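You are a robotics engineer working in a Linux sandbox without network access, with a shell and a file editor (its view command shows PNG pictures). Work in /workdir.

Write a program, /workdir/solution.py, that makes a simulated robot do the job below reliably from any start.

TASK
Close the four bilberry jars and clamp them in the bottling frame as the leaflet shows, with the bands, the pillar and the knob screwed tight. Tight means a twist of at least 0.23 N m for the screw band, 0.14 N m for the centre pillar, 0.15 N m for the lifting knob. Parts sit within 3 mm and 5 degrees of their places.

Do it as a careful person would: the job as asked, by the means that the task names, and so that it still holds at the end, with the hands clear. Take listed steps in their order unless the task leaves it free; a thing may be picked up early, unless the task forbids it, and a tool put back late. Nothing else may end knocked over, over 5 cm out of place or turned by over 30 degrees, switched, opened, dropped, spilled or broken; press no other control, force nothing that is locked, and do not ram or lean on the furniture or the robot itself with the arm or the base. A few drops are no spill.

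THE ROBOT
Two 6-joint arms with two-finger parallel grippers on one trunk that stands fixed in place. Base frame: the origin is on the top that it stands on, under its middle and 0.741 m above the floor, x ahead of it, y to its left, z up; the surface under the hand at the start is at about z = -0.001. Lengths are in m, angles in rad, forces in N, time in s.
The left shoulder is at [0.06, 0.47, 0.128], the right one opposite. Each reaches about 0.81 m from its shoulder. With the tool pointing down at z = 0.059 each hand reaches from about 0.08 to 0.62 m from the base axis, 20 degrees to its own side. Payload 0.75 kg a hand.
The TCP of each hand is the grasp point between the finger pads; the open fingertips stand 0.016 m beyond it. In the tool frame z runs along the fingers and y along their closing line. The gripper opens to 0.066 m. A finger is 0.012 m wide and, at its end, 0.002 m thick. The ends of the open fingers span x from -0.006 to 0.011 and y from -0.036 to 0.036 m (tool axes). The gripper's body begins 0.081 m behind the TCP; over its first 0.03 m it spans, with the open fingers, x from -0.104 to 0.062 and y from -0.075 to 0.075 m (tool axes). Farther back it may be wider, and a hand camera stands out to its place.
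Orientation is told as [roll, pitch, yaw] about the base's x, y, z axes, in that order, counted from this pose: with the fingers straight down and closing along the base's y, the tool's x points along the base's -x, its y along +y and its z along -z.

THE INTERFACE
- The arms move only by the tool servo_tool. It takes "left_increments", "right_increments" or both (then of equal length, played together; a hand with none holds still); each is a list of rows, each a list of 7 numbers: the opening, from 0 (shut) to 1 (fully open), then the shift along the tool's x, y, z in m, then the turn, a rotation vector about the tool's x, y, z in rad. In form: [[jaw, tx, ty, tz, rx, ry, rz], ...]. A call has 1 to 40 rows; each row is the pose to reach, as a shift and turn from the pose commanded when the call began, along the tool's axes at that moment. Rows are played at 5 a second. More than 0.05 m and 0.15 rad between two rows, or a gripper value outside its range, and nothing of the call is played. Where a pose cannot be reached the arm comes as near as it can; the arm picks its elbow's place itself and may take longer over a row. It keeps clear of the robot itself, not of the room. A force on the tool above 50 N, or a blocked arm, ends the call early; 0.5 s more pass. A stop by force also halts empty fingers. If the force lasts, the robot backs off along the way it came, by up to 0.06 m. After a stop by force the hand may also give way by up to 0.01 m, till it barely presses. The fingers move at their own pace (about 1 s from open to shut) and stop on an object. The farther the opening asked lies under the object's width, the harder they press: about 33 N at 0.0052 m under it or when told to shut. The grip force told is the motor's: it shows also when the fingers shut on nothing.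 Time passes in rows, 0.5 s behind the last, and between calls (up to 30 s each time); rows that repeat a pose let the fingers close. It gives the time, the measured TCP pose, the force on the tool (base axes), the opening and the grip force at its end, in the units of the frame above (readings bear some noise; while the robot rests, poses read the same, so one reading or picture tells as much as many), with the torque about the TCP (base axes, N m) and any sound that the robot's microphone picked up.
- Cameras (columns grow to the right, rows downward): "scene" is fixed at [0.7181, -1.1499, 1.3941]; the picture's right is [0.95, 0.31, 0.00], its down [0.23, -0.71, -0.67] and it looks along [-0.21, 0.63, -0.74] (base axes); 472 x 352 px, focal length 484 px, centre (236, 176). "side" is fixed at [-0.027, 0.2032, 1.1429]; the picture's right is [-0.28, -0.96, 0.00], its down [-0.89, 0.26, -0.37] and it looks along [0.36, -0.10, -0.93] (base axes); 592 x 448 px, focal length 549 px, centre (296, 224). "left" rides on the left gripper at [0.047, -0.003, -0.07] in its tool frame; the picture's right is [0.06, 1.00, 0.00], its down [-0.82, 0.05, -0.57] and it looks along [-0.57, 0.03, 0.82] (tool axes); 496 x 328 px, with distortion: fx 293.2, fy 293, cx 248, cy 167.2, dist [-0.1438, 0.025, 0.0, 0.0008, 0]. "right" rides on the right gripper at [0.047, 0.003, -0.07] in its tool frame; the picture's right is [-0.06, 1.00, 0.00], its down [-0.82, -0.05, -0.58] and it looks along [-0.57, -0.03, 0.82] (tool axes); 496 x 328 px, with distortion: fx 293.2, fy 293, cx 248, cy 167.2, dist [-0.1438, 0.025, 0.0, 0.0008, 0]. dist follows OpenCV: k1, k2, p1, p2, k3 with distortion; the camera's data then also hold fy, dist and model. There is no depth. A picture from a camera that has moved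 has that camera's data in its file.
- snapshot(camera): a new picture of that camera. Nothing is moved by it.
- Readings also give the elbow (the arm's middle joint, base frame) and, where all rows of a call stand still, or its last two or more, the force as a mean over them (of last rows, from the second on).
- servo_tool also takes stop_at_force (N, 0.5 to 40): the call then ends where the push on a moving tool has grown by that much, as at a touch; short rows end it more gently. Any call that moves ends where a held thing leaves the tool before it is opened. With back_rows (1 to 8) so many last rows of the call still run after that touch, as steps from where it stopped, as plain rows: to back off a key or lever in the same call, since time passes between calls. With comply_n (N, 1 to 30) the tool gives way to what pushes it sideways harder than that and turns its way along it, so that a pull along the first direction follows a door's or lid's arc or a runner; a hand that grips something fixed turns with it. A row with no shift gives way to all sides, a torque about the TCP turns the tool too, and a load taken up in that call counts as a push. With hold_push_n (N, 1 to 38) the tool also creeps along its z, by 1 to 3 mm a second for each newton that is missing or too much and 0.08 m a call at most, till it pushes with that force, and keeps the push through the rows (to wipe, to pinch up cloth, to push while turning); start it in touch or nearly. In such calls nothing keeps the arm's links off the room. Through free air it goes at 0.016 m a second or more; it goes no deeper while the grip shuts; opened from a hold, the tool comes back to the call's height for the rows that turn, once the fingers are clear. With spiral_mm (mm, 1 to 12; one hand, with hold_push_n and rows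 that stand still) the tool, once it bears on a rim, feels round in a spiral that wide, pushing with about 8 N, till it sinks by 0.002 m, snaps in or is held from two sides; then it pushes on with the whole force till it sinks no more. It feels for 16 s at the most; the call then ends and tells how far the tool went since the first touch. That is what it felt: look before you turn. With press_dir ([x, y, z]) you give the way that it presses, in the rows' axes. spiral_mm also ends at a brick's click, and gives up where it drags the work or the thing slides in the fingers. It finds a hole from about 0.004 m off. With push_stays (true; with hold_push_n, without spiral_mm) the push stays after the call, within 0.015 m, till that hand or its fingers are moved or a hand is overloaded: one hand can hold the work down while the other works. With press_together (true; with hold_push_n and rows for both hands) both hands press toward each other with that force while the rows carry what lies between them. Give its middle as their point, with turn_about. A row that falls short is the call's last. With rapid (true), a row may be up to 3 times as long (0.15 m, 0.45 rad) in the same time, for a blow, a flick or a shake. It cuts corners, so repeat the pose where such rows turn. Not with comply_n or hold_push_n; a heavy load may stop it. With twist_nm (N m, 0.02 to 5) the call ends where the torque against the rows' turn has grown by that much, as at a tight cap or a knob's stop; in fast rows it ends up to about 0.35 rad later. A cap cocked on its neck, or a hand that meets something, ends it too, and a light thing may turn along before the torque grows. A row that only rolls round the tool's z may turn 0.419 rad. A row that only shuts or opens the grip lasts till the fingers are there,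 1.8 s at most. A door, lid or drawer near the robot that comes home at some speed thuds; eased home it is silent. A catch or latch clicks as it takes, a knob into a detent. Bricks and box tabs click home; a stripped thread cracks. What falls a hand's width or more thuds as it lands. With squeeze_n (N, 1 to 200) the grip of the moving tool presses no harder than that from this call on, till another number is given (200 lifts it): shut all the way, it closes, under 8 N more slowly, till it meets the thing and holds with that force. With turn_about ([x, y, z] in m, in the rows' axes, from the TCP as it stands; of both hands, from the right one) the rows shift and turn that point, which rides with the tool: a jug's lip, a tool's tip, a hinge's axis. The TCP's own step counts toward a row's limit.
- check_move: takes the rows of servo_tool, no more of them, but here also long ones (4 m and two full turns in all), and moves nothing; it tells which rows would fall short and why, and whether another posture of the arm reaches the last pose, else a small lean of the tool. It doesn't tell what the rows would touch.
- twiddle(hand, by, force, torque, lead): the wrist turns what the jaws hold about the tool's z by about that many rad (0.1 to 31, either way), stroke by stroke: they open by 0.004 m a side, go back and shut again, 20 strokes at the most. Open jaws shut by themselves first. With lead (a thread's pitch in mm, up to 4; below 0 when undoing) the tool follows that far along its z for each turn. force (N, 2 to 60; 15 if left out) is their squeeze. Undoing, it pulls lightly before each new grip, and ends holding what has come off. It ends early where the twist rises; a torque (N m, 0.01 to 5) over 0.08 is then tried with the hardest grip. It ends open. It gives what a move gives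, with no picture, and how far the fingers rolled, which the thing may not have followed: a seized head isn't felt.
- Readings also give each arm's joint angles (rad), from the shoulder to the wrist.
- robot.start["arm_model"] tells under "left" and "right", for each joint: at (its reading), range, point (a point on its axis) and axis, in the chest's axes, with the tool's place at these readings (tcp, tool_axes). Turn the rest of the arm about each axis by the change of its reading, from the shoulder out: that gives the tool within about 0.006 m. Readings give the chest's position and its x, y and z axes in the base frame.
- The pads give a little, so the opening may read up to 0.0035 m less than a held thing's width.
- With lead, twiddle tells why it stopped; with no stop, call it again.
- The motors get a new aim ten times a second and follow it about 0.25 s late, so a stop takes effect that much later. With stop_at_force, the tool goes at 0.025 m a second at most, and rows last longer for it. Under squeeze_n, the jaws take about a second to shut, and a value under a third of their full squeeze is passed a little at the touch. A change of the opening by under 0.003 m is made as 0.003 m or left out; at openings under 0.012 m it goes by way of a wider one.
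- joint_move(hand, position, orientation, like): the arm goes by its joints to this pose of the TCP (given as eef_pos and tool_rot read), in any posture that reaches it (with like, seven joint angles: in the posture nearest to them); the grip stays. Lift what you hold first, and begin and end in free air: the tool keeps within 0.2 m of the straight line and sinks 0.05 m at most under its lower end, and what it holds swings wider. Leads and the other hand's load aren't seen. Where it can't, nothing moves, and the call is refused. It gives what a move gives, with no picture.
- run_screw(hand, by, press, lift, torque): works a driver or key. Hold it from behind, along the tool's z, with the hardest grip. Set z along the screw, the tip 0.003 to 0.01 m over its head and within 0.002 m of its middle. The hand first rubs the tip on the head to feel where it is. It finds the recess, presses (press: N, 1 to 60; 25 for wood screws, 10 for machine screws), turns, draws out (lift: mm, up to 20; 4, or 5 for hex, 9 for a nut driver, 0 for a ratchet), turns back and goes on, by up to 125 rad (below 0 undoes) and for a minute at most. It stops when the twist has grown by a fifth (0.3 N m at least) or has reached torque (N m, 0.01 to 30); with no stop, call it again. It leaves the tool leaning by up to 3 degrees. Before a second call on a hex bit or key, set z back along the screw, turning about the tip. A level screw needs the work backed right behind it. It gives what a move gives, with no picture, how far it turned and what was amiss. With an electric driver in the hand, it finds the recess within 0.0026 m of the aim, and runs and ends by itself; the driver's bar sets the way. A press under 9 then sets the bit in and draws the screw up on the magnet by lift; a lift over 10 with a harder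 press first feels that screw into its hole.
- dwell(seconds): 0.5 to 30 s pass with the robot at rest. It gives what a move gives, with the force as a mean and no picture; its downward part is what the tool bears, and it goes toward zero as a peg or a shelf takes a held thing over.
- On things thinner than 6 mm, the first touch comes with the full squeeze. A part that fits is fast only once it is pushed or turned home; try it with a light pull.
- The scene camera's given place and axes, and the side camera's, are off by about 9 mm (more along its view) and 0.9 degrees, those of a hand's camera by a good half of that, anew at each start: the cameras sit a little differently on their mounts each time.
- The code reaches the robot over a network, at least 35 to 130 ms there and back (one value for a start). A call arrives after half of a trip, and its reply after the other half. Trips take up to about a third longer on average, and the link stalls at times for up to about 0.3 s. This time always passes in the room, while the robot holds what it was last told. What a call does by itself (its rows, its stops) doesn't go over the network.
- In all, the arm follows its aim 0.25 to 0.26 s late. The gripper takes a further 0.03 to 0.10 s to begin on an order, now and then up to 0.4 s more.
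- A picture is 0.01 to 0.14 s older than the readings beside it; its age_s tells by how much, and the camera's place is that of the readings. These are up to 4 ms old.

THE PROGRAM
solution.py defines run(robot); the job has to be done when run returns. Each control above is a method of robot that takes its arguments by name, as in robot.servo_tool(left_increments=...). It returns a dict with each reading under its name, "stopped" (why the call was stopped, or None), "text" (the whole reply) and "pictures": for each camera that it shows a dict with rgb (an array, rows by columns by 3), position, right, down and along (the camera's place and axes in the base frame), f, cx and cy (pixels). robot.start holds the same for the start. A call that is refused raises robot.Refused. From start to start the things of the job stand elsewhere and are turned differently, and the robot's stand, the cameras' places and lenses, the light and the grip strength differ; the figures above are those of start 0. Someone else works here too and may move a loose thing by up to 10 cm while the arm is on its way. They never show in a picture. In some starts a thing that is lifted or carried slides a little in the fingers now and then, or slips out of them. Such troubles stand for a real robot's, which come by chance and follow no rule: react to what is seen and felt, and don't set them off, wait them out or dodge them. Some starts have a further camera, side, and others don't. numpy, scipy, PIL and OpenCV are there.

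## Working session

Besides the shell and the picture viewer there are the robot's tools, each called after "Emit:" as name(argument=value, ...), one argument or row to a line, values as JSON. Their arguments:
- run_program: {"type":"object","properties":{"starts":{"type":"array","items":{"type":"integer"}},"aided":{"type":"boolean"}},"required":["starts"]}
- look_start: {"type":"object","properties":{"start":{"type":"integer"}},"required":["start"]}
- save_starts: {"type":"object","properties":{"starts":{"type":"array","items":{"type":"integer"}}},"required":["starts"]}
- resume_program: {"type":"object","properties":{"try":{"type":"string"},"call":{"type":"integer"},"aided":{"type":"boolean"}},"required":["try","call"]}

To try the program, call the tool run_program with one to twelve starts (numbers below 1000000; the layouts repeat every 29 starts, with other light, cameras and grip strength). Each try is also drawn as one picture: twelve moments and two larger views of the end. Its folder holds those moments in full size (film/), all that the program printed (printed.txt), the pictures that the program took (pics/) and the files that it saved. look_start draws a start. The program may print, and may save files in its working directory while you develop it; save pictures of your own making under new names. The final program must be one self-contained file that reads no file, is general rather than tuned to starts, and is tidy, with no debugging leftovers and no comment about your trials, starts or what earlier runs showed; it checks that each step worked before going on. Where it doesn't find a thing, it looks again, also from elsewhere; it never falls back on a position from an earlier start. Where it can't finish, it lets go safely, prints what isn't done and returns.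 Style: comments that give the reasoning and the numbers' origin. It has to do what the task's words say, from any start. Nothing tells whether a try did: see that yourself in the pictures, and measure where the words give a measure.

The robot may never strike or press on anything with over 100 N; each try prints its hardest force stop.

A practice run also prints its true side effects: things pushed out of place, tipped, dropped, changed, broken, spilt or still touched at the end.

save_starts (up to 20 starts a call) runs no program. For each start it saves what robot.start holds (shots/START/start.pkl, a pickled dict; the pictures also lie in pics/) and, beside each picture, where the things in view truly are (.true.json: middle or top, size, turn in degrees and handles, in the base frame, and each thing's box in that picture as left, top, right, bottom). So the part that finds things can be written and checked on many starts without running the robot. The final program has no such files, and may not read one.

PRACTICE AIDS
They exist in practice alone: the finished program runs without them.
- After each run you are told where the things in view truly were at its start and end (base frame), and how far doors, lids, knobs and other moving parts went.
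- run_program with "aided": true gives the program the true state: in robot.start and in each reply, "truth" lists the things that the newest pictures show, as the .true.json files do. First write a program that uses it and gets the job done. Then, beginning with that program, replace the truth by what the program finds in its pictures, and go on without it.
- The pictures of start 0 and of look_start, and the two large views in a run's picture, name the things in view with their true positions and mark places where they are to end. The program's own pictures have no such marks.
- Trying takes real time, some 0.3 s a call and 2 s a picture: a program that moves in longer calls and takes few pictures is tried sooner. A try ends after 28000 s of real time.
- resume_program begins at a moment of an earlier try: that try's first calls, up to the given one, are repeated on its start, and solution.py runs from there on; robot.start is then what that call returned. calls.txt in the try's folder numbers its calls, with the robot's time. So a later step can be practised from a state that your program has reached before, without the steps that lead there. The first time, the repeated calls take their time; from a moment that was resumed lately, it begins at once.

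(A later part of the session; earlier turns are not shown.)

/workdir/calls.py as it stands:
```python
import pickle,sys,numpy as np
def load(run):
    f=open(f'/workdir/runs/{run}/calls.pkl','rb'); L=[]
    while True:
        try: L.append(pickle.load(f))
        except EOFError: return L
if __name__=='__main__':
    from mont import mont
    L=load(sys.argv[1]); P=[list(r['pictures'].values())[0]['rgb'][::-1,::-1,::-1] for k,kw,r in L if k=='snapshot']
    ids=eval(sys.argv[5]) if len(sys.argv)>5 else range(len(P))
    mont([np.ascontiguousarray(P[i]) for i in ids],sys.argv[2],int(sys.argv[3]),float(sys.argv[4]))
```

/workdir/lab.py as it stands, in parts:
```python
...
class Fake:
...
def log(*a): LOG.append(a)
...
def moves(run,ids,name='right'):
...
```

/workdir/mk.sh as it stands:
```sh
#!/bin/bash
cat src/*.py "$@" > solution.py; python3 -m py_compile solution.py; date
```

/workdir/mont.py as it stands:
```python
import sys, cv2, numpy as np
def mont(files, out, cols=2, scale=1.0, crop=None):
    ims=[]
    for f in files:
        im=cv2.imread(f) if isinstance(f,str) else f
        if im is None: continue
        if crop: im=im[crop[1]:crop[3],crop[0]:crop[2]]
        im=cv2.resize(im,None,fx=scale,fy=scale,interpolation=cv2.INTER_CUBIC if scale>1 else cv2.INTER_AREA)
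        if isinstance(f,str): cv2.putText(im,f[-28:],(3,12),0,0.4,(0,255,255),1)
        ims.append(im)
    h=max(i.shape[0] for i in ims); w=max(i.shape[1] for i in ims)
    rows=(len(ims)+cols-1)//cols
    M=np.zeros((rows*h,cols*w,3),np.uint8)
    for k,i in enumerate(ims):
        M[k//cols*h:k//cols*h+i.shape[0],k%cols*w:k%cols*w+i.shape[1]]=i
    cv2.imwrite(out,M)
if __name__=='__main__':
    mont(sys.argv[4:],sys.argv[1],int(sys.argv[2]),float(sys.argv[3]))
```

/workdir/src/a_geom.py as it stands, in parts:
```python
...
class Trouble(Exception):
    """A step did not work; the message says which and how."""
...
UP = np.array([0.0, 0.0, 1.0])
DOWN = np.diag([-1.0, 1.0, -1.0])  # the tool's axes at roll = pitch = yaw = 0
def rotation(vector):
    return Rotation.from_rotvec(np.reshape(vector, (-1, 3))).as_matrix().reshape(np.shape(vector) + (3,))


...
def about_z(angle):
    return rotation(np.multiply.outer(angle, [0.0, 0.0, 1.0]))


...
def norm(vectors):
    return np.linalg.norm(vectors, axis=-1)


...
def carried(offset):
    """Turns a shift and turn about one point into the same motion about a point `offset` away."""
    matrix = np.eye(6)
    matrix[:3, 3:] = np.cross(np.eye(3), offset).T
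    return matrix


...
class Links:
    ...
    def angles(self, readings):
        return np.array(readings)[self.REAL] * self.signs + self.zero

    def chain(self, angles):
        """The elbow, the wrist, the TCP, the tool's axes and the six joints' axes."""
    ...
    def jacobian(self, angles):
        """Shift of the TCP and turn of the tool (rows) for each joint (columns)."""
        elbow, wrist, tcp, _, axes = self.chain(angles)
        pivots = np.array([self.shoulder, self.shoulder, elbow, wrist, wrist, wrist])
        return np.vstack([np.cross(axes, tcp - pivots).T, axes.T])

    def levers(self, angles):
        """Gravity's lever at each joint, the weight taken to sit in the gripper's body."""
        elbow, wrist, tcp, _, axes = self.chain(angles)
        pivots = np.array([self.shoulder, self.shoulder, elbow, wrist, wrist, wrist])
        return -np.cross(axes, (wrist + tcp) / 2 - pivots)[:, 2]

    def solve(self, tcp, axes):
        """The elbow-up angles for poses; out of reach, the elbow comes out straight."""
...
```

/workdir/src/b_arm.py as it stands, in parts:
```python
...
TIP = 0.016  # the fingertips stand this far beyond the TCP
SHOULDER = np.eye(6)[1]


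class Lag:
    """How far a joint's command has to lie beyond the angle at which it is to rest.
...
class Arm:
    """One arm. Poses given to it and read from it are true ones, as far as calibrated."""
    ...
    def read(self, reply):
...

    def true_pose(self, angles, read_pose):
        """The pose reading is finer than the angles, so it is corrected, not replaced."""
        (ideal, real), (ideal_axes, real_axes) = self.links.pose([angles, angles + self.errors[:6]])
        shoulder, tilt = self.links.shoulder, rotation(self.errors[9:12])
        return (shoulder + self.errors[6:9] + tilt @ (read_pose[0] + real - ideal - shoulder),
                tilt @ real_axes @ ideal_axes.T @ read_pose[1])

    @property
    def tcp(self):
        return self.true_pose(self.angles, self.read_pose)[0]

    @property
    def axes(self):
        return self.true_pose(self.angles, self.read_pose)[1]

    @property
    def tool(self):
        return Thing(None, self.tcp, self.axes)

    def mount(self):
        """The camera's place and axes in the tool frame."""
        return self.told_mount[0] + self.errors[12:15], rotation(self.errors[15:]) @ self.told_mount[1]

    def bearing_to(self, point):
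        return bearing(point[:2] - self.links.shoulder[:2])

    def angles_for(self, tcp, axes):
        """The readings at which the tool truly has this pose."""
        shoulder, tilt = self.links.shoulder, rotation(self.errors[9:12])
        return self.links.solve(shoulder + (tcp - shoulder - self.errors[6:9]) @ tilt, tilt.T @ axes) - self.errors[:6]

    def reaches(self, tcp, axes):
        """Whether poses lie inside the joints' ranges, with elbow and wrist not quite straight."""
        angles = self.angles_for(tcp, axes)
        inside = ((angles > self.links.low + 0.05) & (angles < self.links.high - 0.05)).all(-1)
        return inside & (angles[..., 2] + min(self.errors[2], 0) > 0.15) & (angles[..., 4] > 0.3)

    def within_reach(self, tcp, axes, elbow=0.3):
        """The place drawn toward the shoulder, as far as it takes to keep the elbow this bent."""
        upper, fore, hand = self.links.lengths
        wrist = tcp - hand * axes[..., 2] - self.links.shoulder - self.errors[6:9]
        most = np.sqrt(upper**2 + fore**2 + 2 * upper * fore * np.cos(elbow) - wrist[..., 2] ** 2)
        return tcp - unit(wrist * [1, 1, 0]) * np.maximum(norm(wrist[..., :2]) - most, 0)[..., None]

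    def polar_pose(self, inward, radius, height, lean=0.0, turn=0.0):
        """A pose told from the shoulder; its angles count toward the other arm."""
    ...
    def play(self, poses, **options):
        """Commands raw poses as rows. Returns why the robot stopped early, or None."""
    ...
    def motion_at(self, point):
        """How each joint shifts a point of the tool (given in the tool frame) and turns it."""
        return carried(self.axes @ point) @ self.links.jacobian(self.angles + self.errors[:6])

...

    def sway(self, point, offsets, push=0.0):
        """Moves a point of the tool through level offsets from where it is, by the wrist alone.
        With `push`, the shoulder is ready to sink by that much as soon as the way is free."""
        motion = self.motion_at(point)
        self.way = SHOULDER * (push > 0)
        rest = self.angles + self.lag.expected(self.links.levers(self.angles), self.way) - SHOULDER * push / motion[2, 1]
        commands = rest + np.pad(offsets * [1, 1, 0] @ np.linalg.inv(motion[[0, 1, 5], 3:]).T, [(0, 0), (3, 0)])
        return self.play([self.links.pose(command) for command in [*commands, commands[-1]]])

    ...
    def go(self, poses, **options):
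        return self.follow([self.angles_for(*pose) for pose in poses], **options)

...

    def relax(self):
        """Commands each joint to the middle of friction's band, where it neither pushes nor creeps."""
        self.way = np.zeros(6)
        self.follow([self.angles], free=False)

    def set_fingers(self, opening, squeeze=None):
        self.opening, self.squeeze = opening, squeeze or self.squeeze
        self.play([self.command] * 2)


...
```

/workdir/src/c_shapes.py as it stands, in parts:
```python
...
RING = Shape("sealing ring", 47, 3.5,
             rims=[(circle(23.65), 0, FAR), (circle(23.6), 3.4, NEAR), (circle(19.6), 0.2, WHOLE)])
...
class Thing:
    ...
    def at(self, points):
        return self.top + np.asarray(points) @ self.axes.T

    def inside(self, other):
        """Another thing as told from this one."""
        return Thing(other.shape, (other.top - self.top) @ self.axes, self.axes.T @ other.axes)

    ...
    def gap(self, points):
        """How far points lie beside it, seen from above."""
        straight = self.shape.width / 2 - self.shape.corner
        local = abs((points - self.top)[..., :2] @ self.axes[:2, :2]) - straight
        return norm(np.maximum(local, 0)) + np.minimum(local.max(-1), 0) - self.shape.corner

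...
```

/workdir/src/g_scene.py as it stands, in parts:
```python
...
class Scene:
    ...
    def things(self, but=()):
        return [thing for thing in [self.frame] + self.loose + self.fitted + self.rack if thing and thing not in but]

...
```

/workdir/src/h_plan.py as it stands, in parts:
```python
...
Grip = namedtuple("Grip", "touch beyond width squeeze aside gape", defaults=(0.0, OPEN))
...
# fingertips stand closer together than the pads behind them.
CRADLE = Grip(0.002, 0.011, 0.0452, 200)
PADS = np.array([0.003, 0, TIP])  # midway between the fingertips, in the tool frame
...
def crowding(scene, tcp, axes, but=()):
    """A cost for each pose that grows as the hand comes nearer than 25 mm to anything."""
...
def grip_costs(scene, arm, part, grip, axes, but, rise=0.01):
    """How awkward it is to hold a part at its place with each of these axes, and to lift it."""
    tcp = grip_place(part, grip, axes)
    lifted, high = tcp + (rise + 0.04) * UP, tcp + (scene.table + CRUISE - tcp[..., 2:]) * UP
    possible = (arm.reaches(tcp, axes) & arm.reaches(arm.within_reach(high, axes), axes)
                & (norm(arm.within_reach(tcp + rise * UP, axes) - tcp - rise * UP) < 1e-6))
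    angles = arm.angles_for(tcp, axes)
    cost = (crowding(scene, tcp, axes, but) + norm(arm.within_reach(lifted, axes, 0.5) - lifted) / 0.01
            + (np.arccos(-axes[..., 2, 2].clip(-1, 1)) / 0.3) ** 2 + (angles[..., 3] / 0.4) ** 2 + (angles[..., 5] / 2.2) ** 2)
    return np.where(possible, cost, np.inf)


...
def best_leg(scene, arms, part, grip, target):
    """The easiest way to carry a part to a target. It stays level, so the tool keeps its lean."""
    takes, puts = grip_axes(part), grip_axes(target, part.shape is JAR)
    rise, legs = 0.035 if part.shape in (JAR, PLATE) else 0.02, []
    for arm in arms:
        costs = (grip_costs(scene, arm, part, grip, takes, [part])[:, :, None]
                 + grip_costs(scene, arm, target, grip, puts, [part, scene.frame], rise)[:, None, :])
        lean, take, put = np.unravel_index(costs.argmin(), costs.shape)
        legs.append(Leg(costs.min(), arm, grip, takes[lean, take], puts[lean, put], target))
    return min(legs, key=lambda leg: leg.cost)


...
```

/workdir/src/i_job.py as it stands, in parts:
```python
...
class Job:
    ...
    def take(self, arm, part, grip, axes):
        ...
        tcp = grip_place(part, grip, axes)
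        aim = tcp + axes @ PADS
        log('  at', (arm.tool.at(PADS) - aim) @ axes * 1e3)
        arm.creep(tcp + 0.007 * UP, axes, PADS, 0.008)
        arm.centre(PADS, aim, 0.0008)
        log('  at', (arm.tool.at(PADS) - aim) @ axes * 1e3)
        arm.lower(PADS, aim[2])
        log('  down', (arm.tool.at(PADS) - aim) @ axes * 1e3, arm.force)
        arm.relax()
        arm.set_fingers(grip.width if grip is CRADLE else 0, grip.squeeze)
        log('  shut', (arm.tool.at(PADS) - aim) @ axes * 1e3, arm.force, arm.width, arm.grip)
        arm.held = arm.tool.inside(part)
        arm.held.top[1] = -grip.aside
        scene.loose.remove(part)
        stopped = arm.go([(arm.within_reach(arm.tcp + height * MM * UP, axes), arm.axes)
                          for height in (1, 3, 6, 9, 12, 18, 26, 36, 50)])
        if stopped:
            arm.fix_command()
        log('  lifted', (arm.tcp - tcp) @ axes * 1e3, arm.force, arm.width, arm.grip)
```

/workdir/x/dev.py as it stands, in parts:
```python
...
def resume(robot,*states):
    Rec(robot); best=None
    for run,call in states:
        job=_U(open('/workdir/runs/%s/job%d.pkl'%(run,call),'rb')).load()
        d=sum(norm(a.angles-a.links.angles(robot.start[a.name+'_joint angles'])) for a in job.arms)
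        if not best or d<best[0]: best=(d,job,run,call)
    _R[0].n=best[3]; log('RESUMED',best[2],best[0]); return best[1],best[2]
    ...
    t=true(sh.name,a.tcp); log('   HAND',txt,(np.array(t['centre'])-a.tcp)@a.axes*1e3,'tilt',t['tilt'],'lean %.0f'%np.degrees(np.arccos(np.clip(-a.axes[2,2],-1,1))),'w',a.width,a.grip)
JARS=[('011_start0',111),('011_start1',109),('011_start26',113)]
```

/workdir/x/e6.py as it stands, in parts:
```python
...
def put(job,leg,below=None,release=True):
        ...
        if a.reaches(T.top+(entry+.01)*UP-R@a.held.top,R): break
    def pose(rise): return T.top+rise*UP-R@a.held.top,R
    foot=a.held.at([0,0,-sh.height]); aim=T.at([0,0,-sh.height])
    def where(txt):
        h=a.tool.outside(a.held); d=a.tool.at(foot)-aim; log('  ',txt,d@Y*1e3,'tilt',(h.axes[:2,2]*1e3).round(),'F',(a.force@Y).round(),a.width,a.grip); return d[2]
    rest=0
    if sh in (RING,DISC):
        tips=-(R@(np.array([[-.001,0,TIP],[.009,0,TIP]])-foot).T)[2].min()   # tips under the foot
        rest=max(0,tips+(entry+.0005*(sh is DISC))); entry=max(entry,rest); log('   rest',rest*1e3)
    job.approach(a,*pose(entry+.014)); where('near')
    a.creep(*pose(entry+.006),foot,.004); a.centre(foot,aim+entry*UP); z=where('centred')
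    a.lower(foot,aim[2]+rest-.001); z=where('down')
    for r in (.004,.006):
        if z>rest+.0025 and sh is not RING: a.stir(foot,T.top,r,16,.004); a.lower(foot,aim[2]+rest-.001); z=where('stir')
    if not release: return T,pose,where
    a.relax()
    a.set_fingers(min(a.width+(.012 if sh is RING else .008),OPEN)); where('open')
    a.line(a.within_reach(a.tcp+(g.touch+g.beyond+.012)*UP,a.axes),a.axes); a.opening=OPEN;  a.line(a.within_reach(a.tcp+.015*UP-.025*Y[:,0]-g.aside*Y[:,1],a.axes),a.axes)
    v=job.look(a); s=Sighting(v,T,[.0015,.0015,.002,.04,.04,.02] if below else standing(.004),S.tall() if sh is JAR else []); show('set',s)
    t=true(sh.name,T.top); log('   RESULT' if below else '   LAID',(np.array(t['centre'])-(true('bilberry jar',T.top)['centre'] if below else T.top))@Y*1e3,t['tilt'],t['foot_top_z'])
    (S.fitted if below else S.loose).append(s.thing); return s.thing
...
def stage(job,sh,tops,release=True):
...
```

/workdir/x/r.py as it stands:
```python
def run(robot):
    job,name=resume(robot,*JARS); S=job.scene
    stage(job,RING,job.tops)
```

```bash
cd /workdir && cat >> lab.py <<'E'
def data(run,name):
    L=load(run); off=int(open(f'/workdir/runs/{run}/log.txt').read(4)) if L[0][2].get('time')!=0 else 0
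    a=Arm(Fake(pickle.load(open('/workdir/shots/0/start.pkl','rb'))),name); a.read(L[0][2]); cmd=a.read_pose; seg=0; D=[]
    for i,(k,kw,r) in enumerate(L):
        if i==0 or name+'_eef_pos' not in r: continue
        a.read(r); n=0
        if k=='joint_move' and kw['hand']==name: cmd=(np.array(kw['position']),Rotation.from_euler('xyz',kw['orientation']).as_matrix()@DOWN); seg+=1
        elif name+'_increments' in kw:
            n=len(kw[name+'_increments']); row=np.array(kw[name+'_increments'][-1]); cmd=(cmd[0]+cmd[1]@row[1:4],cmd[1]@rotation(row[4:]))
            if r['stopped']: cmd=a.read_pose; seg+=1
        else: continue
        q=a.links.solve(*a.read_pose); el,wr,tcp,R,ax=a.links.chain(q); J=a.links.jacobian(q)
        D.append(dict(i=i+off,n=n,seg=seg,c=a.links.solve(*cmd),tau=(carried(wr-tcp)@J).T@np.r_[a.force,a.moment],lev=a.links.levers(q),q=q,w=a.width))
    return D
E
cat > /tmp/a.py <<'E'
from lab import *
for name,lo,hi in(('right',115,139),('left',161,172)):
    D=[d for d in data('027_start0',name) if lo<=d['i']<=hi]; p=D[0]
    for d in D[1:]:
        f=lambda v:' '.join('%4.0f'%x for x in v)
        print(d['i'],'%2d'%d['n'],'dc',f((d['c']-p['c'])*1e3),'| dq',f((d['q']-p['q'])*1e3),'| tau',f(d['tau']*100)); p=d
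E
python3 - < /tmp/a.py
```

```text
117  4 dc    1   22   21   -6  -50   -4 | dq    0   26   11   -4  -41   -3 | tau    6  -93  -94    3   25   -1
118  9 dc    2  -13  -15    2    8    6 | dq    4    0    3   -3   -7    4 | tau   32  -40   76    2    2    1
119  9 dc    5   -0    2  -10   -2    8 | dq    3    0    8   -9   -9    9 | tau   20   92  -75   -9   21   -0
120  9 dc    2   -0    9   -5  -12    8 | dq    3    0    1   -1   -2   11 | tau  -12  -34   20   -5   -6   -1
121  9 dc    3   -0    1  -10   -0   10 | dq    4    0    1  -10   -1    8 | tau   -3   19   27    5  -20   -1
122  9 dc    4   -0    0   -8   -2   11 | dq    3    0   -0  -13   -5   12 | tau   -4   31  -61   -7   24   -5
123  4 dc    3   25    0   -2   -2    6 | dq    3    9    1   -1   -1    6 | tau  -25  -90   19   -7  -12   -3
124  2 dc    4  -15    0   -2   -0    5 | dq    3    1   -1   -1    6    2 | tau  -19   19   77   -4   13   -3
125  2 dc    0    0    0    0    0    0 | dq   -1   -0    0    2   -3   -1 | tau  -12    5   21   -1   24   -2
126 10 dc    0  -81  -81    3  138   -3 | dq    4  -59  -66    2  129   -8 | tau  -18  219  144   -3  -22    1
127 24 dc  632  377 -507   33  161 -171 | dq  635  350 -507   32  157 -167 | tau   -9  -42  -87    8   21    1
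129  3 dc    2   -1   62    0  -59    1 | dq    0    0   40    2  -43    1 | tau  -22 -114  -93   -4   25    2
130  4 dc    0   10    7  -18  -21    5 | dq   -3   12   13  -15  -27   -3 | tau   20 -112   -8    4  -21    1
131  9 dc    4  -21   -0   11   -9   -1 | dq    4    1   -4    7   -4    6 | tau   54  -44  100    2  -22    4
132  9 dc    3   -0   -5  -10    5    7 | dq    2   -0   -2  -14    0    2 | tau   14   73  -54   -4   -8   -2
133  9 dc    2   -0    0   -6    0    0 | dq    3    1   -2   -2    2    5 | tau   69    6  126   -6  -21   -1
134  9 dc    3   -0   -2   -7    1    6 | dq    1   -2    2  -10   -2    6 | tau   21    9   47   -1  -13   -1
135  9 dc    2   -0   -1   -3    2    4 | dq    1    1   -7   -1    2    5 | tau   37    8   -7    1   -1    0
136  5 dc    3   34   -6   -0   -1    5 | dq    2    9   -0    2   -1    2 | tau  -42 -360 -126   12   -3   -3
137  4 dc    2    6   -1   -0   -2    4 | dq    0    0   -1    0    0   -0 | tau  -39 -423 -125   15   15   -4
138  2 dc   -1  -31   -0    0   -0   -0 | dq    3    3   -9   -1    4    5 | tau  -55   -1   48    2    3   -3
139  2 dc    0    0    0    0    0    0 | dq   -0   -0  -12    0   12   -1 | tau    9  -47   34   -3   -6   -3
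163  6 dc   72  217 -351   21   97   76 | dq   73  220 -344   21   92   76 | tau  -26  -81  -97    7   21    0
164  6 dc    0   -1   59    0  -50   -7 | dq    1    3   60   -1  -51   -5 | tau    3    5  -73    4   18    4
165  9 dc   -1  -18    7   -3  -19    4 | dq   -1   -2    1   -1  -13   -0 | tau   26   89   -1   -7    1    3
166  9 dc   -0   -0   -3    2    3    0 | dq   -0    2   -2    1    0   -0 | tau   27   28   30  -11  -22   -0
167  9 dc   -0   -0   -0   -1    1    0 | dq   -0    0   -7   -1   12   -0 | tau   19   44   52   -6   13    0
168  9 dc   -2    0   -6    1    5   -0 | dq   -1   -0   -2    1   -0   -1 | tau   10   20  -16   -4   19    0
169  9 dc   -0    0   -1    1    2    0 | dq    0   -2    4    1   -6    0 | tau   37   51    2   -0    7   -1
170  5 dc    0   32   -1    0   -7    0 | dq   -0   14    1   -0   -7   -1 | tau  -34 -108   56    1  -21    2
171  2 dc   -0  -21    2   -2   -8   -0 | dq   -2    1   -5    1   -1    0 | tau   45   42  -21   -5   18    0
172  2 dc    0    0    0    0    0    0 | dq   -0    1   -1   -4    1   -2 | tau   16   -8   37    2   -7   -1
```

```bash
cd /workdir && cat > /tmp/a.py <<'E'
from lab import *
import re,collections
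C=collections.Counter()
for run in ['011_start0','011_start1','011_start26','027_start0','026_start0']:
    for i,(k,kw,r) in enumerate(load(run)[1:],1):
        for l in r.get('text','').split('\n'):
            if not l.startswith(('left_','right_','chest','time','taken','truth')): C[re.sub(r'[\d.]+','N',l)[:200]]+=1
for k,v in C.items(): print(v,k)
f=lambda v:' '.join('%4.0f'%x for x in v)
for d in data('011_start0','right'): print(d['i'],d['n'],f((d['c']-d['q'])*1e3),'| tau',f(d['tau']*100),'|',d['q'])
E
python3 - < /tmp/a.py
```

```text
266 right joints allow a turn about the tool's z of: [N, -N]
276 left joints allow a turn about the tool's z of: [N, -N]
1 0    1  -22   -3   -1   -3   -1 | tau   -6  -15   64    7  -22   -4 | [ 0.87  0.27  1.07 -0.    1.82  0.87]
2 12   -4  -20   12   -0   -3   -5 | tau   -5   58 -123   -3  -22    3 | [ 0.   -0.24  1.55 -0.    1.93  0.  ]
27 7  -12   10  -18   -2    4   -9 | tau   29  -67   63    2  -23   -4 | [-0.69 -0.21  1.54  0.    1.95  0.  ]
29 5    4   -4  -11    1    2   -0 | tau  -12  -13   57    5    8   -5 | [-0.21 -0.19  1.53 -0.01  1.96 -0.  ]
31 5   12  -19    6    2   -6   11 | tau  -18  124  -84   -1   20   -1 | [ 0.29 -0.21  1.55  0.    1.96 -0.01]
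33 5    9    3  -13   -0   -0    4 | tau   -4  -56  116   -4  -11   -2 | [ 0.8  -0.2   1.54  0.    1.95  0.  ]
35 5    3   -3   -4    1    5    2 | tau  -21   40  -81    2  -24   -3 | [ 1.31 -0.2   1.55 -0.    1.95  0.  ]
37 6    2  -14  -21    2    3    0 | tau  -38  113   62   -4   -2    4 | [ 1.85 -0.21  1.54  0.    1.96  0.  ]
39 11    0    5  -27    5    2   -0 | tau    3  -96  139   -6   25    3 | [ 1.14  0.26  1.18 -0.    1.69 -1.  ]
41 9   -3   -4  -12    0   -0   -1 | tau   11 -112  123    1   -8    3 | [ 1.    0.43  0.96  0.    1.75 -0.19]
43 9   -2  -37    5   -2   -4    6 | tau   -3  178  -91    3   26   -1 | [ 0.93  0.37  1.06 -0.06  1.64  0.62]
45 8   -4   -3  -15    5    5    3 | tau   35 -123   96    2  -23   -2 | [ 0.9   0.42  0.98 -0.    1.74  1.4 ]
47 9    3  -38    2    1   -7    6 | tau    5  132 -106   -3   23   -1 | [0.97 0.37 1.13 0.08 1.6  2.26]
49 17   10  -24    6   -4    3    5 | tau   44  124 -107    6  -25   -1 | [-0.   -0.24  1.57 -0.04  1.89 -0.04]
```

```bash
cd /workdir && cat > /tmp/a.py <<'E'
from lab import *
f=lambda v:' '.join('%4.1f'%x for x in v)
K=np.array([4,6.5,5,12,14,40])*1e-3
for run,name in(('027_start0','right'),('027_start0','left'),('011_start0','left')):
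    a=Arm(Fake(pickle.load(open('/workdir/shots/0/start.pkl','rb'))),name); D=data(run,name); E=[]
    for d in D:
        e=d['c']-d['q']+K*d['tau']-Lag.SAG*d['lev']; E.append(a.links.jacobian(d['q'])@e*1e3)
    E=np.array(E); print(run,name,len(E))
    for k in(1,2,4,8,16,32): print('  lag',k,f((E[k:]-E[:-k]).std(0)))
    st=np.array([norm(a.links.pose(d['c'])[0]-a.links.pose(p['c'])[0]) for p,d in zip(D,D[1:])]); dE=np.diff(E,axis=0)
    for lo,hi in((0,1e-4),(1e-4,.005),(.005,.02),(.02,.08),(.08,1)): m=(st>=lo)&(st<hi); print('  step',lo,hi,m.sum(),f(np.sqrt((dE[m]**2).mean(0))) if m.any() else '')
    if name=='right':
        for j in(0,1,3,5): print(' '.join('%.0f'%x for x in E[:,j]))
E
python3 - < /tmp/a.py
```

```text
027_start0 right 87
  lag 1  1.7  1.8  5.7 11.4  4.4  3.5
  lag 2  2.1  2.2  7.6 13.0  5.5  4.0
  lag 4  2.2  2.4  9.2 14.2  7.2  4.2
  lag 8  2.0  2.9 10.3 13.9  7.9  4.3
  lag 16  2.2  2.4  9.2 13.0  7.8  4.1
  lag 32  1.9  2.7  8.6 12.4  7.6  4.5
  step 0 0.0001 8  1.5  0.9  2.5  5.9  3.2  3.5
  step 0.0001 0.005 17  1.0  2.3  6.5 14.4  3.8  3.0
  step 0.005 0.02 29  1.7  1.3  4.4  7.8  4.4  3.4
  step 0.02 0.08 17  1.9  2.0  6.0 12.5  4.6  4.4
  step 0.08 1 15  2.4  2.1  7.5 14.0  5.3  2.9
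7 1 0 1 2 3 2 1 1 1 1 4 6 5 3 2 2 2 1 1 2 1 3 2 4 1 5 6 2 -0 1 1 2 1 3 4 6 5 2 2 3 2 3 2 3 3 3 3 5 3 1 2 2 1 2 2 4 4 1 2 4 2 1 3 4 4 3 3 4 4 1 1 3 4 5 5 3 5 2 4 5 3 5 1 3 6 2
-1 -1 -2 -1 1 -1 -1 -1 -2 -2 -1 -0 1 -1 -1 0 1 -1 0 -1 2 2 -1 -1 -0 -0 -3 -5 -3 -4 -1 -2 -2 -1 -1 -2 -2 -1 -0 0 -0 1 0 3 0 -0 -2 -0 -3 -1 -3 -2 -1 -2 -2 -2 1 0 -2 -2 -0 1 3 2 2 2 -3 -3 -0 -2 -4 -4 -2 -1 -2 -3 -4 4 2 3 2 -1 1 -1 3 1 -3
-8 -6 -6 3 -3 2 1 -2 -7 -1 -3 9 -14 -15 -10 2 -1 -4 -2 -6 4 3 -3 2 8 5 6 -2 -11 -13 -2 -6 -3 -1 10 -17 -22 -13 -2 -2 -7 4 -2 20 2 -0 7 8 6 -10 -7 -6 -1 -6 -0 -2 7 -7 -14 -16 -3 -7 11 12 6 15 7 3 -10 -9 -11 -10 2 3 12 -17 -16 35 13 16 12 -14 9 -6 13 7 6
-5 -1 2 -6 -2 1 -1 -1 -1 -3 -3 -11 -9 -7 -10 -3 -8 -1 -3 0 -3 -5 -3 -1 -7 -2 -4 -9 -8 -2 -6 -6 -9 -9 -10 -5 -9 -5 -6 -3 -5 -8 -9 -8 -7 -9 -10 -3 -3 -1 -3 -5 -7 -6 -5 -8 -11 -8 -3 -5 -9 -7 -4 -4 -6 -7 0 -3 -3 -4 -0 -4 -9 -3 -1 -3 -7 -8 -7 -10 -9 -6 -6 0 -4 -8 -11
027_start0 left 80
  lag 1  1.1  1.9  4.0  7.3  3.2  3.5
  lag 2  1.0  2.4  4.4  8.4  3.7  4.0
  lag 4  1.0  2.5  5.4 10.8  4.4  3.5
  lag 8  1.1  2.6  5.9  9.7  4.3  4.2
  lag 16  1.1  2.4  6.3  8.6  4.1  4.0
  lag 32  1.1  2.5  5.0  9.5  3.7  4.2
  step 0 0.0001 6  0.4  1.2  1.8  6.8  3.1  2.2
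  step 0.0001 0.005 25  0.5  0.9  1.9  5.2  1.7  2.0
  step 0.005 0.02 24  0.8  1.6  3.1  7.3  3.0  4.0
  step 0.02 0.08 11  1.2  2.2  3.0  7.1  4.5  3.8
  step 0.08 1 13  2.2  3.4  7.9 10.7  4.2  4.5
011_start0 left 59
  lag 1  1.6  2.3  9.1 17.5 10.3  4.5
  lag 2  1.7  1.9  6.7 13.2  9.0  5.5
  lag 4  1.7  2.2  7.6 14.1 10.6  5.1
  lag 8  1.4  2.1  7.6 15.9 10.7  5.1
  lag 16  1.7  2.1  7.5 13.6 10.8  5.2
  lag 32  1.7  2.3  9.5 18.2 11.0  6.1
  step 0 0.0001 8  1.8  3.5 16.1 29.4 15.5  3.3
  step 0.0001 0.005 5  0.6  1.4  4.1  5.8  5.0  3.2
  step 0.005 0.02 10  1.1  1.6  4.2  8.3  4.8  5.5
  step 0.02 0.08 18  1.4  2.4  9.0 18.5  9.6  4.7
  step 0.08 1 17  2.0  2.2  7.7 14.9 11.3  4.4
```

```bash
cd /workdir && python3 - <<'E'
s=open('src/b_arm.py').read()
a=s.index('    def sway('); b=s.index('    def go(')
s=s[:a]+'''    def poise(self, changes=np.zeros((1, 6))):
        """Commands small changes of the joints, counted from the middle of friction's band,
        where a joint neither pushes nor creeps. The shoulder's count from where it begins to sink."""
        moving = changes.any(0)
        poised = (self.way == 0) & ~moving
        self.way = SHOULDER * moving
        rest = np.where(poised, self.links.solve(*self.command),
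                        self.angles + self.lag.expected(self.links.levers(self.angles), self.way))
        return self.play([self.links.pose(rest + change) for change in [*changes, changes[-1]]])

    def sway(self, point, offsets, push=0.0):
        """Moves a point of the tool through level offsets from where it is, by the wrist alone.
        With `push`, the shoulder is ready to sink by that much as soon as the way is free."""
        motion = self.motion_at(point)
        wrist = offsets * [1, 1, 0] @ np.linalg.inv(motion[[0, 1, 5], 3:]).T
        expected = self.angles[3:] + wrist[-1]
        self.poise(np.pad(wrist, [(0, 0), (3, 0)]) - SHOULDER * push / motion[2, 1])
        return expected - self.angles[3:]

    def stir(self, point, aim, radius, rows, push=0.0):
        """Lets a point of the tool spiral in on `aim`, which shakes the wrist free of its friction."""
        spiral = np.linspace(radius, 0, rows)[:, None] * about_z(np.arange(rows) * 0.6 * np.pi)[..., 0]
        return self.sway(point, aim - self.tool.at(point) + spiral, push)

    def centre(self, point, aim, within=0.0005):
        """Brings a point of the tool to where `lower` will take it on to `aim`.

        The joints stick and slip in steps of some 1.5 mm, but a spiral from twice that ends
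        within about 0.5 mm; a worse one is done again.
        """
        for attempt in range(8):
            here, descent = self.tool.at(point), self.motion_at(point)[:3, 1]
            start = aim + descent * (here - aim)[2] / descent[2]
            log('    centre', (here - start)[:2] * 1e3)
            if norm(start - here) < within * (1 + attempt / 8):
                break
            self.lag.state[3:, 0] += 0.3 * self.stir(point, start, 0.0028, 8)

    def lower(self, point, height):
        """Lowers a point of the tool to a height, or till it bears on something with some 5 N.

        The shoulder alone moves. The other joints rest in their friction, so the way is exact.
        """
        lever, push = -self.motion_at(point)[2, 1], 0.0
        for _ in range(7):
            before = self.tool.at(point)[2]
            step = min(before - height, 0.011)
            if step < 0.0012 or push > 0.004:
                break
            self.poise((push + np.linspace(0, step, int(step / 0.003) + 2))[:, None] / lever * SHOULDER)
            push += step - (before - self.tool.at(point)[2])
            log('    lower', step * 1e3, push * 1e3, self.force[2])

'''+s[b:]
a=s.index('    def relax('); b=s.index('    def set_fingers(')
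s=s[:a]+s[b:]
open('src/b_arm.py','w').write(s)
s=open('src/i_job.py').read().replace('arm.relax()','arm.poise()')
s=s.replace("        arm.held = arm.tool.inside(part)\n","        if abs(arm.width - grip.width) > 0.003:\n            raise Trouble('width')\n        arm.held = arm.tool.inside(part)\n")
open('src/i_job.py','w').write(s)
s=open('src/h_plan.py').read().replace('Grip(0.002, 0.011, 0.0452, 200)','Grip(0.002, 0.011, 0.0452, 200, gape=0.055)')
open('src/h_plan.py','w').write(s)
s=open('x/e6.py').read().replace('a.relax()','a.poise()')
s=s.replace("    def pose(rise): return T.top+rise*UP-R@a.held.top,R\n","""    hook=np.zeros(3)
    if sh is RING and below: R=rotation(.05*Y[:,0])@R; hook=-.0015*Y[:,1]
    def pose(rise): return T.top+hook+rise*UP-R@a.held.top,R
""")
s=s.replace("a.centre(foot,aim+entry*UP); z","a.centre(foot,aim+hook+entry*UP,.0005 if below else .005); z")
s=s.replace("    if not release: return T","    if hook.any(): a.sway(foot,np.linspace(0,aim-hook*.8-a.tool.at(foot),5)+np.outer([0,1,-1,.5,0],.001*Y[:,0]),.001); where('hooked')\n    if not release: return T")
open('x/e6.py','w').write(s)
E
./mk.sh x/dev.py x/e6.py x/r.py
```

```text
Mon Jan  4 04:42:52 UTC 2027
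```

Emit:
resume_program(
  try="011_start1",
  call=109,
  aided=true,
)

```text
start 1: the program ran to its end; ended at 446 s after 131 calls; force stops 0; side effects: none; picture: runs/028_start1/film.png
truly, at the start (base frame, m): bottling frame middle [0.236, 0.095, 0.018], turned -171.0 degrees; bilberry jar middle [0.396, 0.354, 0.036], turned -115.0 degrees; sealing ring middle [0.233, -0.083, 0.021], turned -97.0 degrees; glass disc middle [0.119, -0.07, 0.001], turned 112.0 degrees; bilberry jar middle [0.195, 0.328, 0.036], turned 53.0 degrees; sealing ring middle [0.306, -0.092, 0.021], turned -97.0 degrees; glass disc middle [0.213, -0.21, 0.001], turned -129.0 degrees; bilberry jar middle [0.509, 0.389, 0.036], turned 122.0 degrees; sealing ring middle [0.38, -0.1, 0.021], turned -97.0 degrees; glass disc middle [0.482, -0.021, 0.001], turned -20.0 degrees; bilberry jar middle [0.429, 0.221, 0.036], turned 69.0 degrees; sealing ring middle [0.453, -0.109, 0.021], turned -97.0 degrees; glass disc middle [0.399, -0.357, 0.001], turned -169.0 degrees; keeper plate middle [0.522, 0.566, 0.006], turned -168.0 degrees; screw band middle [0.321, -0.183, 0.005], turned -98.0 degrees; screw band middle [0.249, -0.342, 0.005], turned -133.0 degrees
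truly, at the end (base frame, m): bottling frame middle [0.236, 0.098, 0.018], turned -170.0 degrees; bilberry jar middle [0.172, 0.143, 0.043], turned -170.0 degrees; sealing ring middle [0.099, 0.344, -0.003], turned -106.0 degrees; glass disc middle [0.119, -0.07, 0.001], turned 112.0 degrees; bilberry jar middle [0.19, 0.033, 0.043], turned 10.0 degrees; sealing ring middle [0.302, 0.053, 0.082], turned -139.0 degrees; glass disc middle [0.213, -0.21, 0.001], turned -129.0 degrees; bilberry jar middle [0.283, 0.162, 0.043], turned 10.0 degrees; sealing ring middle [0.19, 0.033, 0.082], turned -154.0 degrees; glass disc middle [0.482, -0.021, 0.001], turned -20.0 degrees; bilberry jar middle [0.301, 0.052, 0.043], turned 9.0 degrees; sealing ring middle [0.451, -0.106, 0.021], turned -95.0 degrees; glass disc middle [0.399, -0.357, 0.001], turned -169.0 degrees; keeper plate middle [0.522, 0.566, 0.006], turned -168.0 degrees; screw band middle [0.321, -0.183, 0.005], turned -98.0 degrees; screw band middle [0.249, -0.342, 0.005], turned -133.0 degrees
```

```bash
cd /workdir && ./lg 028 "=====|down|shut|centred|hooked|open|RESULT|TROUB|set|centre" | awk '/centre \[/{printf "%s ",$3$4; next}{print}'
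```

```text
109 ===== lay left lean 0 cost 13.61 [0.01 0.18 -0.]
[-0.551.08] [-0.540.45] 116 down [1.09 1.17 3.37] [1.9 -6.9 3.]
118 shut [-0.12 0.12 -4.28] [-3.7 12.5 -1.9] 0.045 0.1
121 TROUBLE slip
121 ===== lay right lean 0 cost 14.73 [0.4 0.01 -0.]
[-1.52-0.96] [-0.06-1.65] [0.320.53] 130 down [-0.39 0.56 0.23] [-2.8 -3.4 1.8]
132 shut [-0.49 0.56 0.13] [-2. -2. -0.9] 0.045 0
[-0.89-0.1] 137 centred [-0.63 0.24 9.81] tilt [19. -14.] F [6. 14. 7.] 0.0448 0
138 down [-0.1 1.18 12.41] tilt [21. -12.] F [-7. -16. -1.] 0.045 0.1
140 open [0.22 2.37 13.36] tilt [17. -18.] F [3. 7. 2.] 0.0571 0.1
143 SEE 7 set ring sup 0.92 seen 1.00 d [-0.14 -2.92 1.36] [0. 0. 0.]
143 ===== ring left lean 0 cost 29.77
[-1.961.] [1.-0.44] [-1.30.76] [0.610.34] 155 down [-0.26 0.45 -1.49] [-9. 11.7 3.8]
157 shut [-0.16 -0.7 -1.67] [-1.6 3. 0.2] 0.0038 14.2
[0.720.2] [0.130.77] [-0.290.66] [-0.30.34] 165 centred [0.04 -1.69 8.39] tilt [-50. -16.] F [4. 0. 0.] 0.0038 13.9
167 down [0.03 -1.79 0.77] tilt [-46. -30.] F [-10. -1. 4.] 0.0038 14.1
168 hooked [0.09 -0.44 0.96] tilt [-53. -33.] F [-7. -1. 1.] 0.0038 13.6
170 open [0.13 4.34 0.94] tilt [-70. -37.] F [3. 1. 2.] 0.0155 0.1
173 SEE 13 set ring sup 0.94 seen 1.00 d [0.19 0.27 0.99] [4.94 10.28 1.25]
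173 RESULT [0. 0. 39.] 0 [0.08, 0.084]
173 ===== lay right lean 0 cost 15.48 [0.4 0.01 -0.]
[-0.050.54] 180 down [0.72 -1.12 -7.15] [-8. -6.3 -0.3]
182 shut [1.22 -1.49 -7.45] [0.1 -1.5 0.3] 0.0463 6.4
186 TROUBLE slip
186 ===== lay right lean 0 cost 14.78 [0.4 0.01 -0.]
[-0.87-3.97] [-1.15-0.51] [-0.010.18] 195 down [0.38 -0.5 0.48] [-3.2 -5.6 -0.1]
197 shut [0.48 -0.5 0.48] [-1.8 -2.4 -2.9] 0.045 0
[-0.51-0.12] 202 centred [-0.09 0.79 12.99] tilt [-13. -25.] F [-1. -5. 1.] 0.0452 0.6
203 down [-2.43 1.03 10.51] tilt [-11. -21.] F [3. 8. 2.] 0.0452 0
205 open [-2.13 1.13 14.3] tilt [-14. -23.] F [-3. -9. -2.] 0.0572 0
208 SEE 20 set ring sup 0.90 seen 1.00 d [2.07 -1.96 1.23] [0. 0. 0.]
208 ===== ring left lean 0 cost 29.77
[0.431.07] [2.38-2.87] [-0.071.91] [-0.791.03] [-0.510.04] 225 down [-0.6 -0.99 -1.25] [-9.4 11. 9.3]
227 shut [-0.51 4.66 -1.57] [7.9 -5.9 8.4] 0.0034 14.3
[-0.110.14] 232 centred [0.36 -1.51 10.06] tilt [-36. -18.] F [2. 0. 4.] 0.0034 13.9
234 down [1.2 -0.1 0.95] tilt [-30. -28.] F [-4. -1. 4.] 0.0034 14
235 hooked [1.86 0.27 0.77] tilt [-32. -28.] F [-6. -0. 1.] 0.0034 14.3
237 open [0.89 1.62 1.3] tilt [-32. -34.] F [-7. -1. -3.] 0.0155 0
240 SEE 26 set ring sup 0.95 seen 1.00 d [-0.71 1.21 1.31] [3.31 11.01 0.62]
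240 RESULT [-0.37 1.37 39.] 0 [0.08, 0.084]
```

```bash
cd /workdir && cat >> lab.py <<'E'
def joints(run,name,lo,hi):
    D=[d for d in data(run,name) if lo<=d['i']<=hi]; p=D[0]; print('q',p['q'])
    for d in D[1:]:
        f=lambda v:' '.join('%4.0f'%x for x in v)
        print(d['i'],'%2d'%d['n'],'dc',f((d['c']-p['c'])*1e3),'| dq',f((d['q']-p['q'])*1e3),'| tau',f(d['tau']*100)); p=d
E
python3 -c "
from lab import *
joints('028_start1','left',112,118);joints('028_start1','left',165,170);joints('028_start1','right',176,182);joints('028_start1','left',222,227)"
```

```text
q [-1.28  1.12  0.46 -0.01  1.51 -1.03]
114  4 dc   -0   23   31   -6  -46    6 | dq   -2   29   18    0  -37    1 | tau    1 -134  -86    1   26   -4
115  9 dc    1  -22   -1    6   -3   -7 | dq    1   -3    6   -3   -7    1 | tau   24  -17   76   -0  -23    2
116  5 dc   -0   31   -0    0   -0   -0 | dq   -0   13    9    1   -6    0 | tau   -6  -77  -80   -6   28   -4
117  2 dc    0  -21    0   -0    0    0 | dq   -0    2  -13    0   11   -0 | tau   -1   26   83   -1  -22   -3
118  2 dc    4    9  -59    0   39   -1 | dq    1   -4  -10    1    8    0 | tau    2  -41   66   -5  -14    2
q [-1.29  0.59  1.22  0.06  1.31 -0.01]
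166  5 dc    0   36    0   -0   -0    0 | dq   -1   10   -1    1   -3   -2 | tau   -7 -106  -42   -2   21   -4
167  4 dc    0    9    0   -0   -0    0 | dq    0    7    0   -1    0    2 | tau  -31 -360  -47    2  -23    5
168  6 dc    0   -6   -0   14   -1   -5 | dq   -0    1   -2    7    2   -1 | tau  -28 -180    6   -6   -7   -1
169  2 dc   -0  -19   -0    0    0   -0 | dq   -0   -0    0    2    0   -1 | tau  -28   41    9   -4   -2   -3
170  2 dc    0    0    0    0    0    0 | dq    2   -0    0   17   -1   -2 | tau   65  -37  -83   -0   14    0
q [ 0.74  0.86  0.96  0.02  1.27 -2.1 ]
179  5 dc    0   37   20    3  -42   -8 | dq    2   43   10    0  -43   -4 | tau    6 -144 -102   -2   22    3
180  5 dc   -2   -3   -5   -3   -5    2 | dq   -1    1   -2   -1    4   -0 | tau   38  -94   91    0   -7    4
181  2 dc   -0  -27    0    0   -0   -0 | dq    0   -0   -1   -1   -1    0 | tau   -4   66  110    7  -18    3
182  2 dc    0    0    0    0    0    0 | dq    0   -1    2   -2   -2    1 | tau  -64  -26   -1    8   -0    2
q [-0.9   1.1   0.65 -0.02  1.37 -0.38]
223  3 dc    0    2    0   -0   -0    0 | dq    0   -3    5   -1   -5    1 | tau  -45 -876 -527   18   39   -0
224  3 dc   -0   -0   -0    0    0   -0 | dq    0    0    0    0    0    0 | tau   19 -836 -504   16   41   -4
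225  3 dc    0    2    0   -0   -0    0 | dq   -0    2   -4    1    4   -1 | tau  -29 -667 -213   12  -16   -1
226  2 dc   -0  -27   -0    0    0   -0 | dq    0    0   -1   -0    1    0 | tau   36 -414 -347   14   24   -0
227  2 dc    0    0    0    0    0    0 | dq    8   -5    9    2    2    2 | tau  138 -357 -262    8   39    0
```

```bash
cd /workdir
python3 - <<'E'
s=open('src/b_arm.py').read()
a=s.index('    def poise('); b=s.index('    def centre(')
s=s[:a]+'''    @property
    def burden(self):
        """The torque with which the shoulder presses the tool down, beyond its friction of 1.3 N m.
        The readings are the joints' torques, told as a force and a moment at the wrist."""
        wrist, axes = self.links.chain(self.angles)[1::3]
        return max(-axes[1] @ (np.cross(wrist - self.links.shoulder, self.force) + self.moment) - 1.3, 0)

    def poise(self, changes=np.zeros((1, 6)), sinking=False):
        """Commands small changes of the joints, counted from the middle of friction's band, where
        a joint neither pushes nor creeps; a `sinking` shoulder's count from the band's lower end."""
        levers, way, command = self.links.levers(self.angles), SHOULDER * sinking, self.links.solve(*self.command)
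        rest = np.where((self.way != 0) | changes.any(0), self.angles + self.lag.expected(levers, 0), command)
        rest[1] = (command + self.lag.expected(levers, way) - self.lag.expected(levers, self.way))[1]
        rest[1] -= 0 if sinking else self.burden / STIFFNESS
        self.way = way
        return self.play([self.links.pose(rest + change) for change in [*changes, changes[-1]]])

    def sway(self, point, offsets, sinking=False):
        """Moves a point of the tool through level offsets from where it is, by the wrist alone.
        Returns by how much the wrist's joints fell short."""
        wrist = offsets * [1, 1, 0] @ np.linalg.inv(self.motion_at(point)[[0, 1, 5], 3:]).T
        expected = self.angles[3:] + wrist[-1]
        self.poise(np.pad(wrist, [(0, 0), (3, 0)]), sinking)
        return expected - self.angles[3:]

    def stir(self, point, aim, radius, rows, sinking=False):
        """Lets a point of the tool spiral in on `aim`, which shakes the wrist free of its friction."""
        spiral = np.linspace(radius, 0, rows)[:, None] * about_z(np.arange(rows) * 0.6 * np.pi)[..., 0]
        return self.sway(point, aim - self.tool.at(point) + spiral, sinking)

'''+s[b:]
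a=s.index('    def lower('); b=s.index('    def go(')
s=s[:a]+'''    def lower(self, point, height):
        """Lowers a point of the tool to a height, or till it bears on something with 2 N or more.

        The shoulder alone moves. The other joints rest in their friction, so the way is exact.
        """
        lever = -self.motion_at(point)[2, 1]
        for _ in range(9):
            step = min(self.tool.at(point)[2] - height, 0.009)
            if step < 0.0012 or self.burden > 2 * lever:
                break
            self.poise(np.linspace(0, step / lever, int(step / 0.003) + 2)[:, None] * SHOULDER, True)
            log('    lower', step * 1e3, (self.tool.at(point)[2] - height) * 1e3, self.burden / lever)

'''+s[b:]
s=s.replace("SHOULDER = np.eye(6)[1]\n","SHOULDER = np.eye(6)[1]\nSTIFFNESS = 250  # of the shoulder, in N m for each rad\n")
open('src/b_arm.py','w').write(s)
s=open('src/h_plan.py').read()
s=s.replace("(angles[..., 5] / 2.2) ** 2)","(angles[..., 5] / 2.2) ** 2\n            + (0.7 / np.maximum(angles[..., 2], 0.1)) ** 4)")
s=s.replace("    cost = (crowding(scene, tcp, axes, but)","    but = but + [thing for thing in scene.things() if thing.gap(part.top) < 0]\n    cost = (crowding(scene, tcp, axes, but)")
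s=s.replace("[part, scene.frame], rise","[part], rise")
open('src/h_plan.py','w').write(s)
s=open('x/e6.py').read().replace('r,16,.004)','r,16,True)').replace('Y[:,0]),.001)','Y[:,0]),True)')
open('x/e6.py','w').write(s)
E
cat > x/r.py <<'E'
def run(robot):
    job,name=resume(robot,*JARS); S=job.scene
    stage(job,RING,job.tops)
E
./mk.sh x/dev.py x/e6.py x/r.py
```

```text
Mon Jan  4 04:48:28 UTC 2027
```

Emit:
resume_program(
  try="011_start1",
  call=109,
  aided=true,
)

```text
start 1: the program crashed; ended at 301 s after 62 calls; force stops 0; side effects: bottling ring3 is still touched; picture: runs/029_start1/film.png
truly, at the start (base frame, m): bottling frame middle [0.236, 0.095, 0.018], turned -171.0 degrees; bilberry jar middle [0.396, 0.354, 0.036], turned -115.0 degrees; sealing ring middle [0.233, -0.083, 0.021], turned -97.0 degrees; glass disc middle [0.119, -0.07, 0.001], turned 112.0 degrees; bilberry jar middle [0.195, 0.328, 0.036], turned 53.0 degrees; sealing ring middle [0.306, -0.092, 0.021], turned -97.0 degrees; glass disc middle [0.213, -0.21, 0.001], turned -129.0 degrees; bilberry jar middle [0.509, 0.389, 0.036], turned 122.0 degrees; sealing ring middle [0.38, -0.1, 0.021], turned -97.0 degrees; glass disc middle [0.482, -0.021, 0.001], turned -20.0 degrees; bilberry jar middle [0.429, 0.221, 0.036], turned 69.0 degrees; sealing ring middle [0.453, -0.109, 0.021], turned -97.0 degrees; glass disc middle [0.399, -0.357, 0.001], turned -169.0 degrees; keeper plate middle [0.522, 0.566, 0.006], turned -168.0 degrees; screw band middle [0.321, -0.183, 0.005], turned -98.0 degrees; screw band middle [0.249, -0.342, 0.005], turned -133.0 degrees
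truly, at the end (base frame, m): bottling frame middle [0.236, 0.098, 0.018], turned -170.0 degrees; bilberry jar middle [0.171, 0.143, 0.043], turned -170.0 degrees; sealing ring middle [0.171, 0.144, 0.082], turned -170.0 degrees; glass disc middle [0.119, -0.07, 0.001], turned 112.0 degrees; bilberry jar middle [0.19, 0.033, 0.043], turned 10.0 degrees; sealing ring middle [0.305, -0.091, 0.021], turned -96.0 degrees; glass disc middle [0.213, -0.21, 0.001], turned -129.0 degrees; bilberry jar middle [0.283, 0.162, 0.043], turned 10.0 degrees; sealing ring middle [0.379, -0.099, 0.021], turned -96.0 degrees; glass disc middle [0.482, -0.021, 0.001], turned -20.0 degrees; bilberry jar middle [0.301, 0.052, 0.043], turned 10.0 degrees; sealing ring middle [-0.001, 0.159, 0.069], turned -22.0 degrees; glass disc middle [0.399, -0.357, 0.001], turned -169.0 degrees; keeper plate middle [0.522, 0.566, 0.006], turned -168.0 degrees; screw band middle [0.321, -0.183, 0.005], turned -98.0 degrees; screw band middle [0.249, -0.342, 0.005], turned -133.0 degrees
Traceback (most recent call last):
  File "solution.py", line 1367, in run
    stage(job,RING,job.tops)
    ~~~~~^^^^^^^^^^^^^^^^^^^
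  File "solution.py", line 1358, in stage
    job.take(l1.arm,part,CRADLE,l1.take); part=put(job,l1)
                                               ~~~^^^^^^^^
  File "solution.py", line 1334, in put
    a.lower(foot,aim[2]+rest-.001); z=where('down')
    ~~~~~~~^^^^^^^^^^^^^^^^^^^^^^^
  File "solution.py", line 386, in lower
    self.poise(np.linspace(0, step / lever, int(step / 0.003) + 2)[:, None] * SHOULDER, True)
    ~~~~~~~~~~^^^^^^^^^^^^^^^^^^^^^^^^^^^^^^^^^^^^^^^^^^^^^^^^^^^^^^^^^^^^^^^^^^^^^^^^^^^^^^^
  File "solution.py", line 347, in poise
    return self.play([self.links.pose(rest + change) for change in [*changes, changes[-1]]])
           ~~~~~~~~~^^^^^^^^^^^^^^^^^^^^^^^^^^^^^^^^^^^^^^^^^^^^^^^^^^^^^^^^^^^^^^^^^^^^^^^^
  File "solution.py", line 283, in play
    reply = self.robot.servo_tool(**{f"{self.name}_increments": rows}, **options)
  File "solution.py", line 1266, in f
    try: r=getattr(s._r,k)(**kw)
           ~~~~~~~~~~~~~~~^^^^^^
Refused: row 1 steps farther than a row can; nothing moved
```

```bash
cd /workdir && ./lg 029 "=====|down|shut|hooked|RESULT|TROUB|lower|SAVED" | awk '/lower/{printf "(%.0f>%.1f %.0fN) ",$3,$4,$5; next}{print}'
```

```text
109 ===== lay left lean 0.1 cost 2.183 [0.01 0.18 -0.]
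(8>-1.4 1N) 116 down [0.65 -0.35 1.36] [1.5 -2.3 3.8]
118 shut [-0.1 -0.36 1.21] [2.6 -10. 1.1] 0.0455 0
(7>-0.1 0N) 124 down [-3.19 -1.55 8.99] tilt [29. 65.] F [-3. -1. 2.] 0.0455 0.1
129 ===== ring left lean 0 cost 0.04266
(7>1.3 0N) (1>1.2 5N) 137 down [-0.54 -0.11 -1.17] [0.2 4.2 9.1]
139 shut [-0.44 0.93 -1.28] [-0.6 0.9 -0.5] 0.0041 13.7
(8>-0.4 0N) 148 down [-0.32 -1.41 0.21] tilt [-51. -32.] F [-6. -1. -1.] 0.0041 13.8
149 hooked [-0.22 -0.99 0.19] tilt [-52. -32.] F [-4. -1. 3.] 0.0041 13.5
154 RESULT [-0.97 0.26 39.] 0 [0.08, 0.084]
154 SAVED
154 ===== lay right lean 0.3 cost 4.26 [-0.01 0.16 -0.]
(6>-0.2 1N) 163 down [0.63 0.63 0.05] [-5.4 -5.4 1.9]
165 shut [0.59 0.42 0.06] [-1.4 -0.3 1.5] 0.0457 1.8
```

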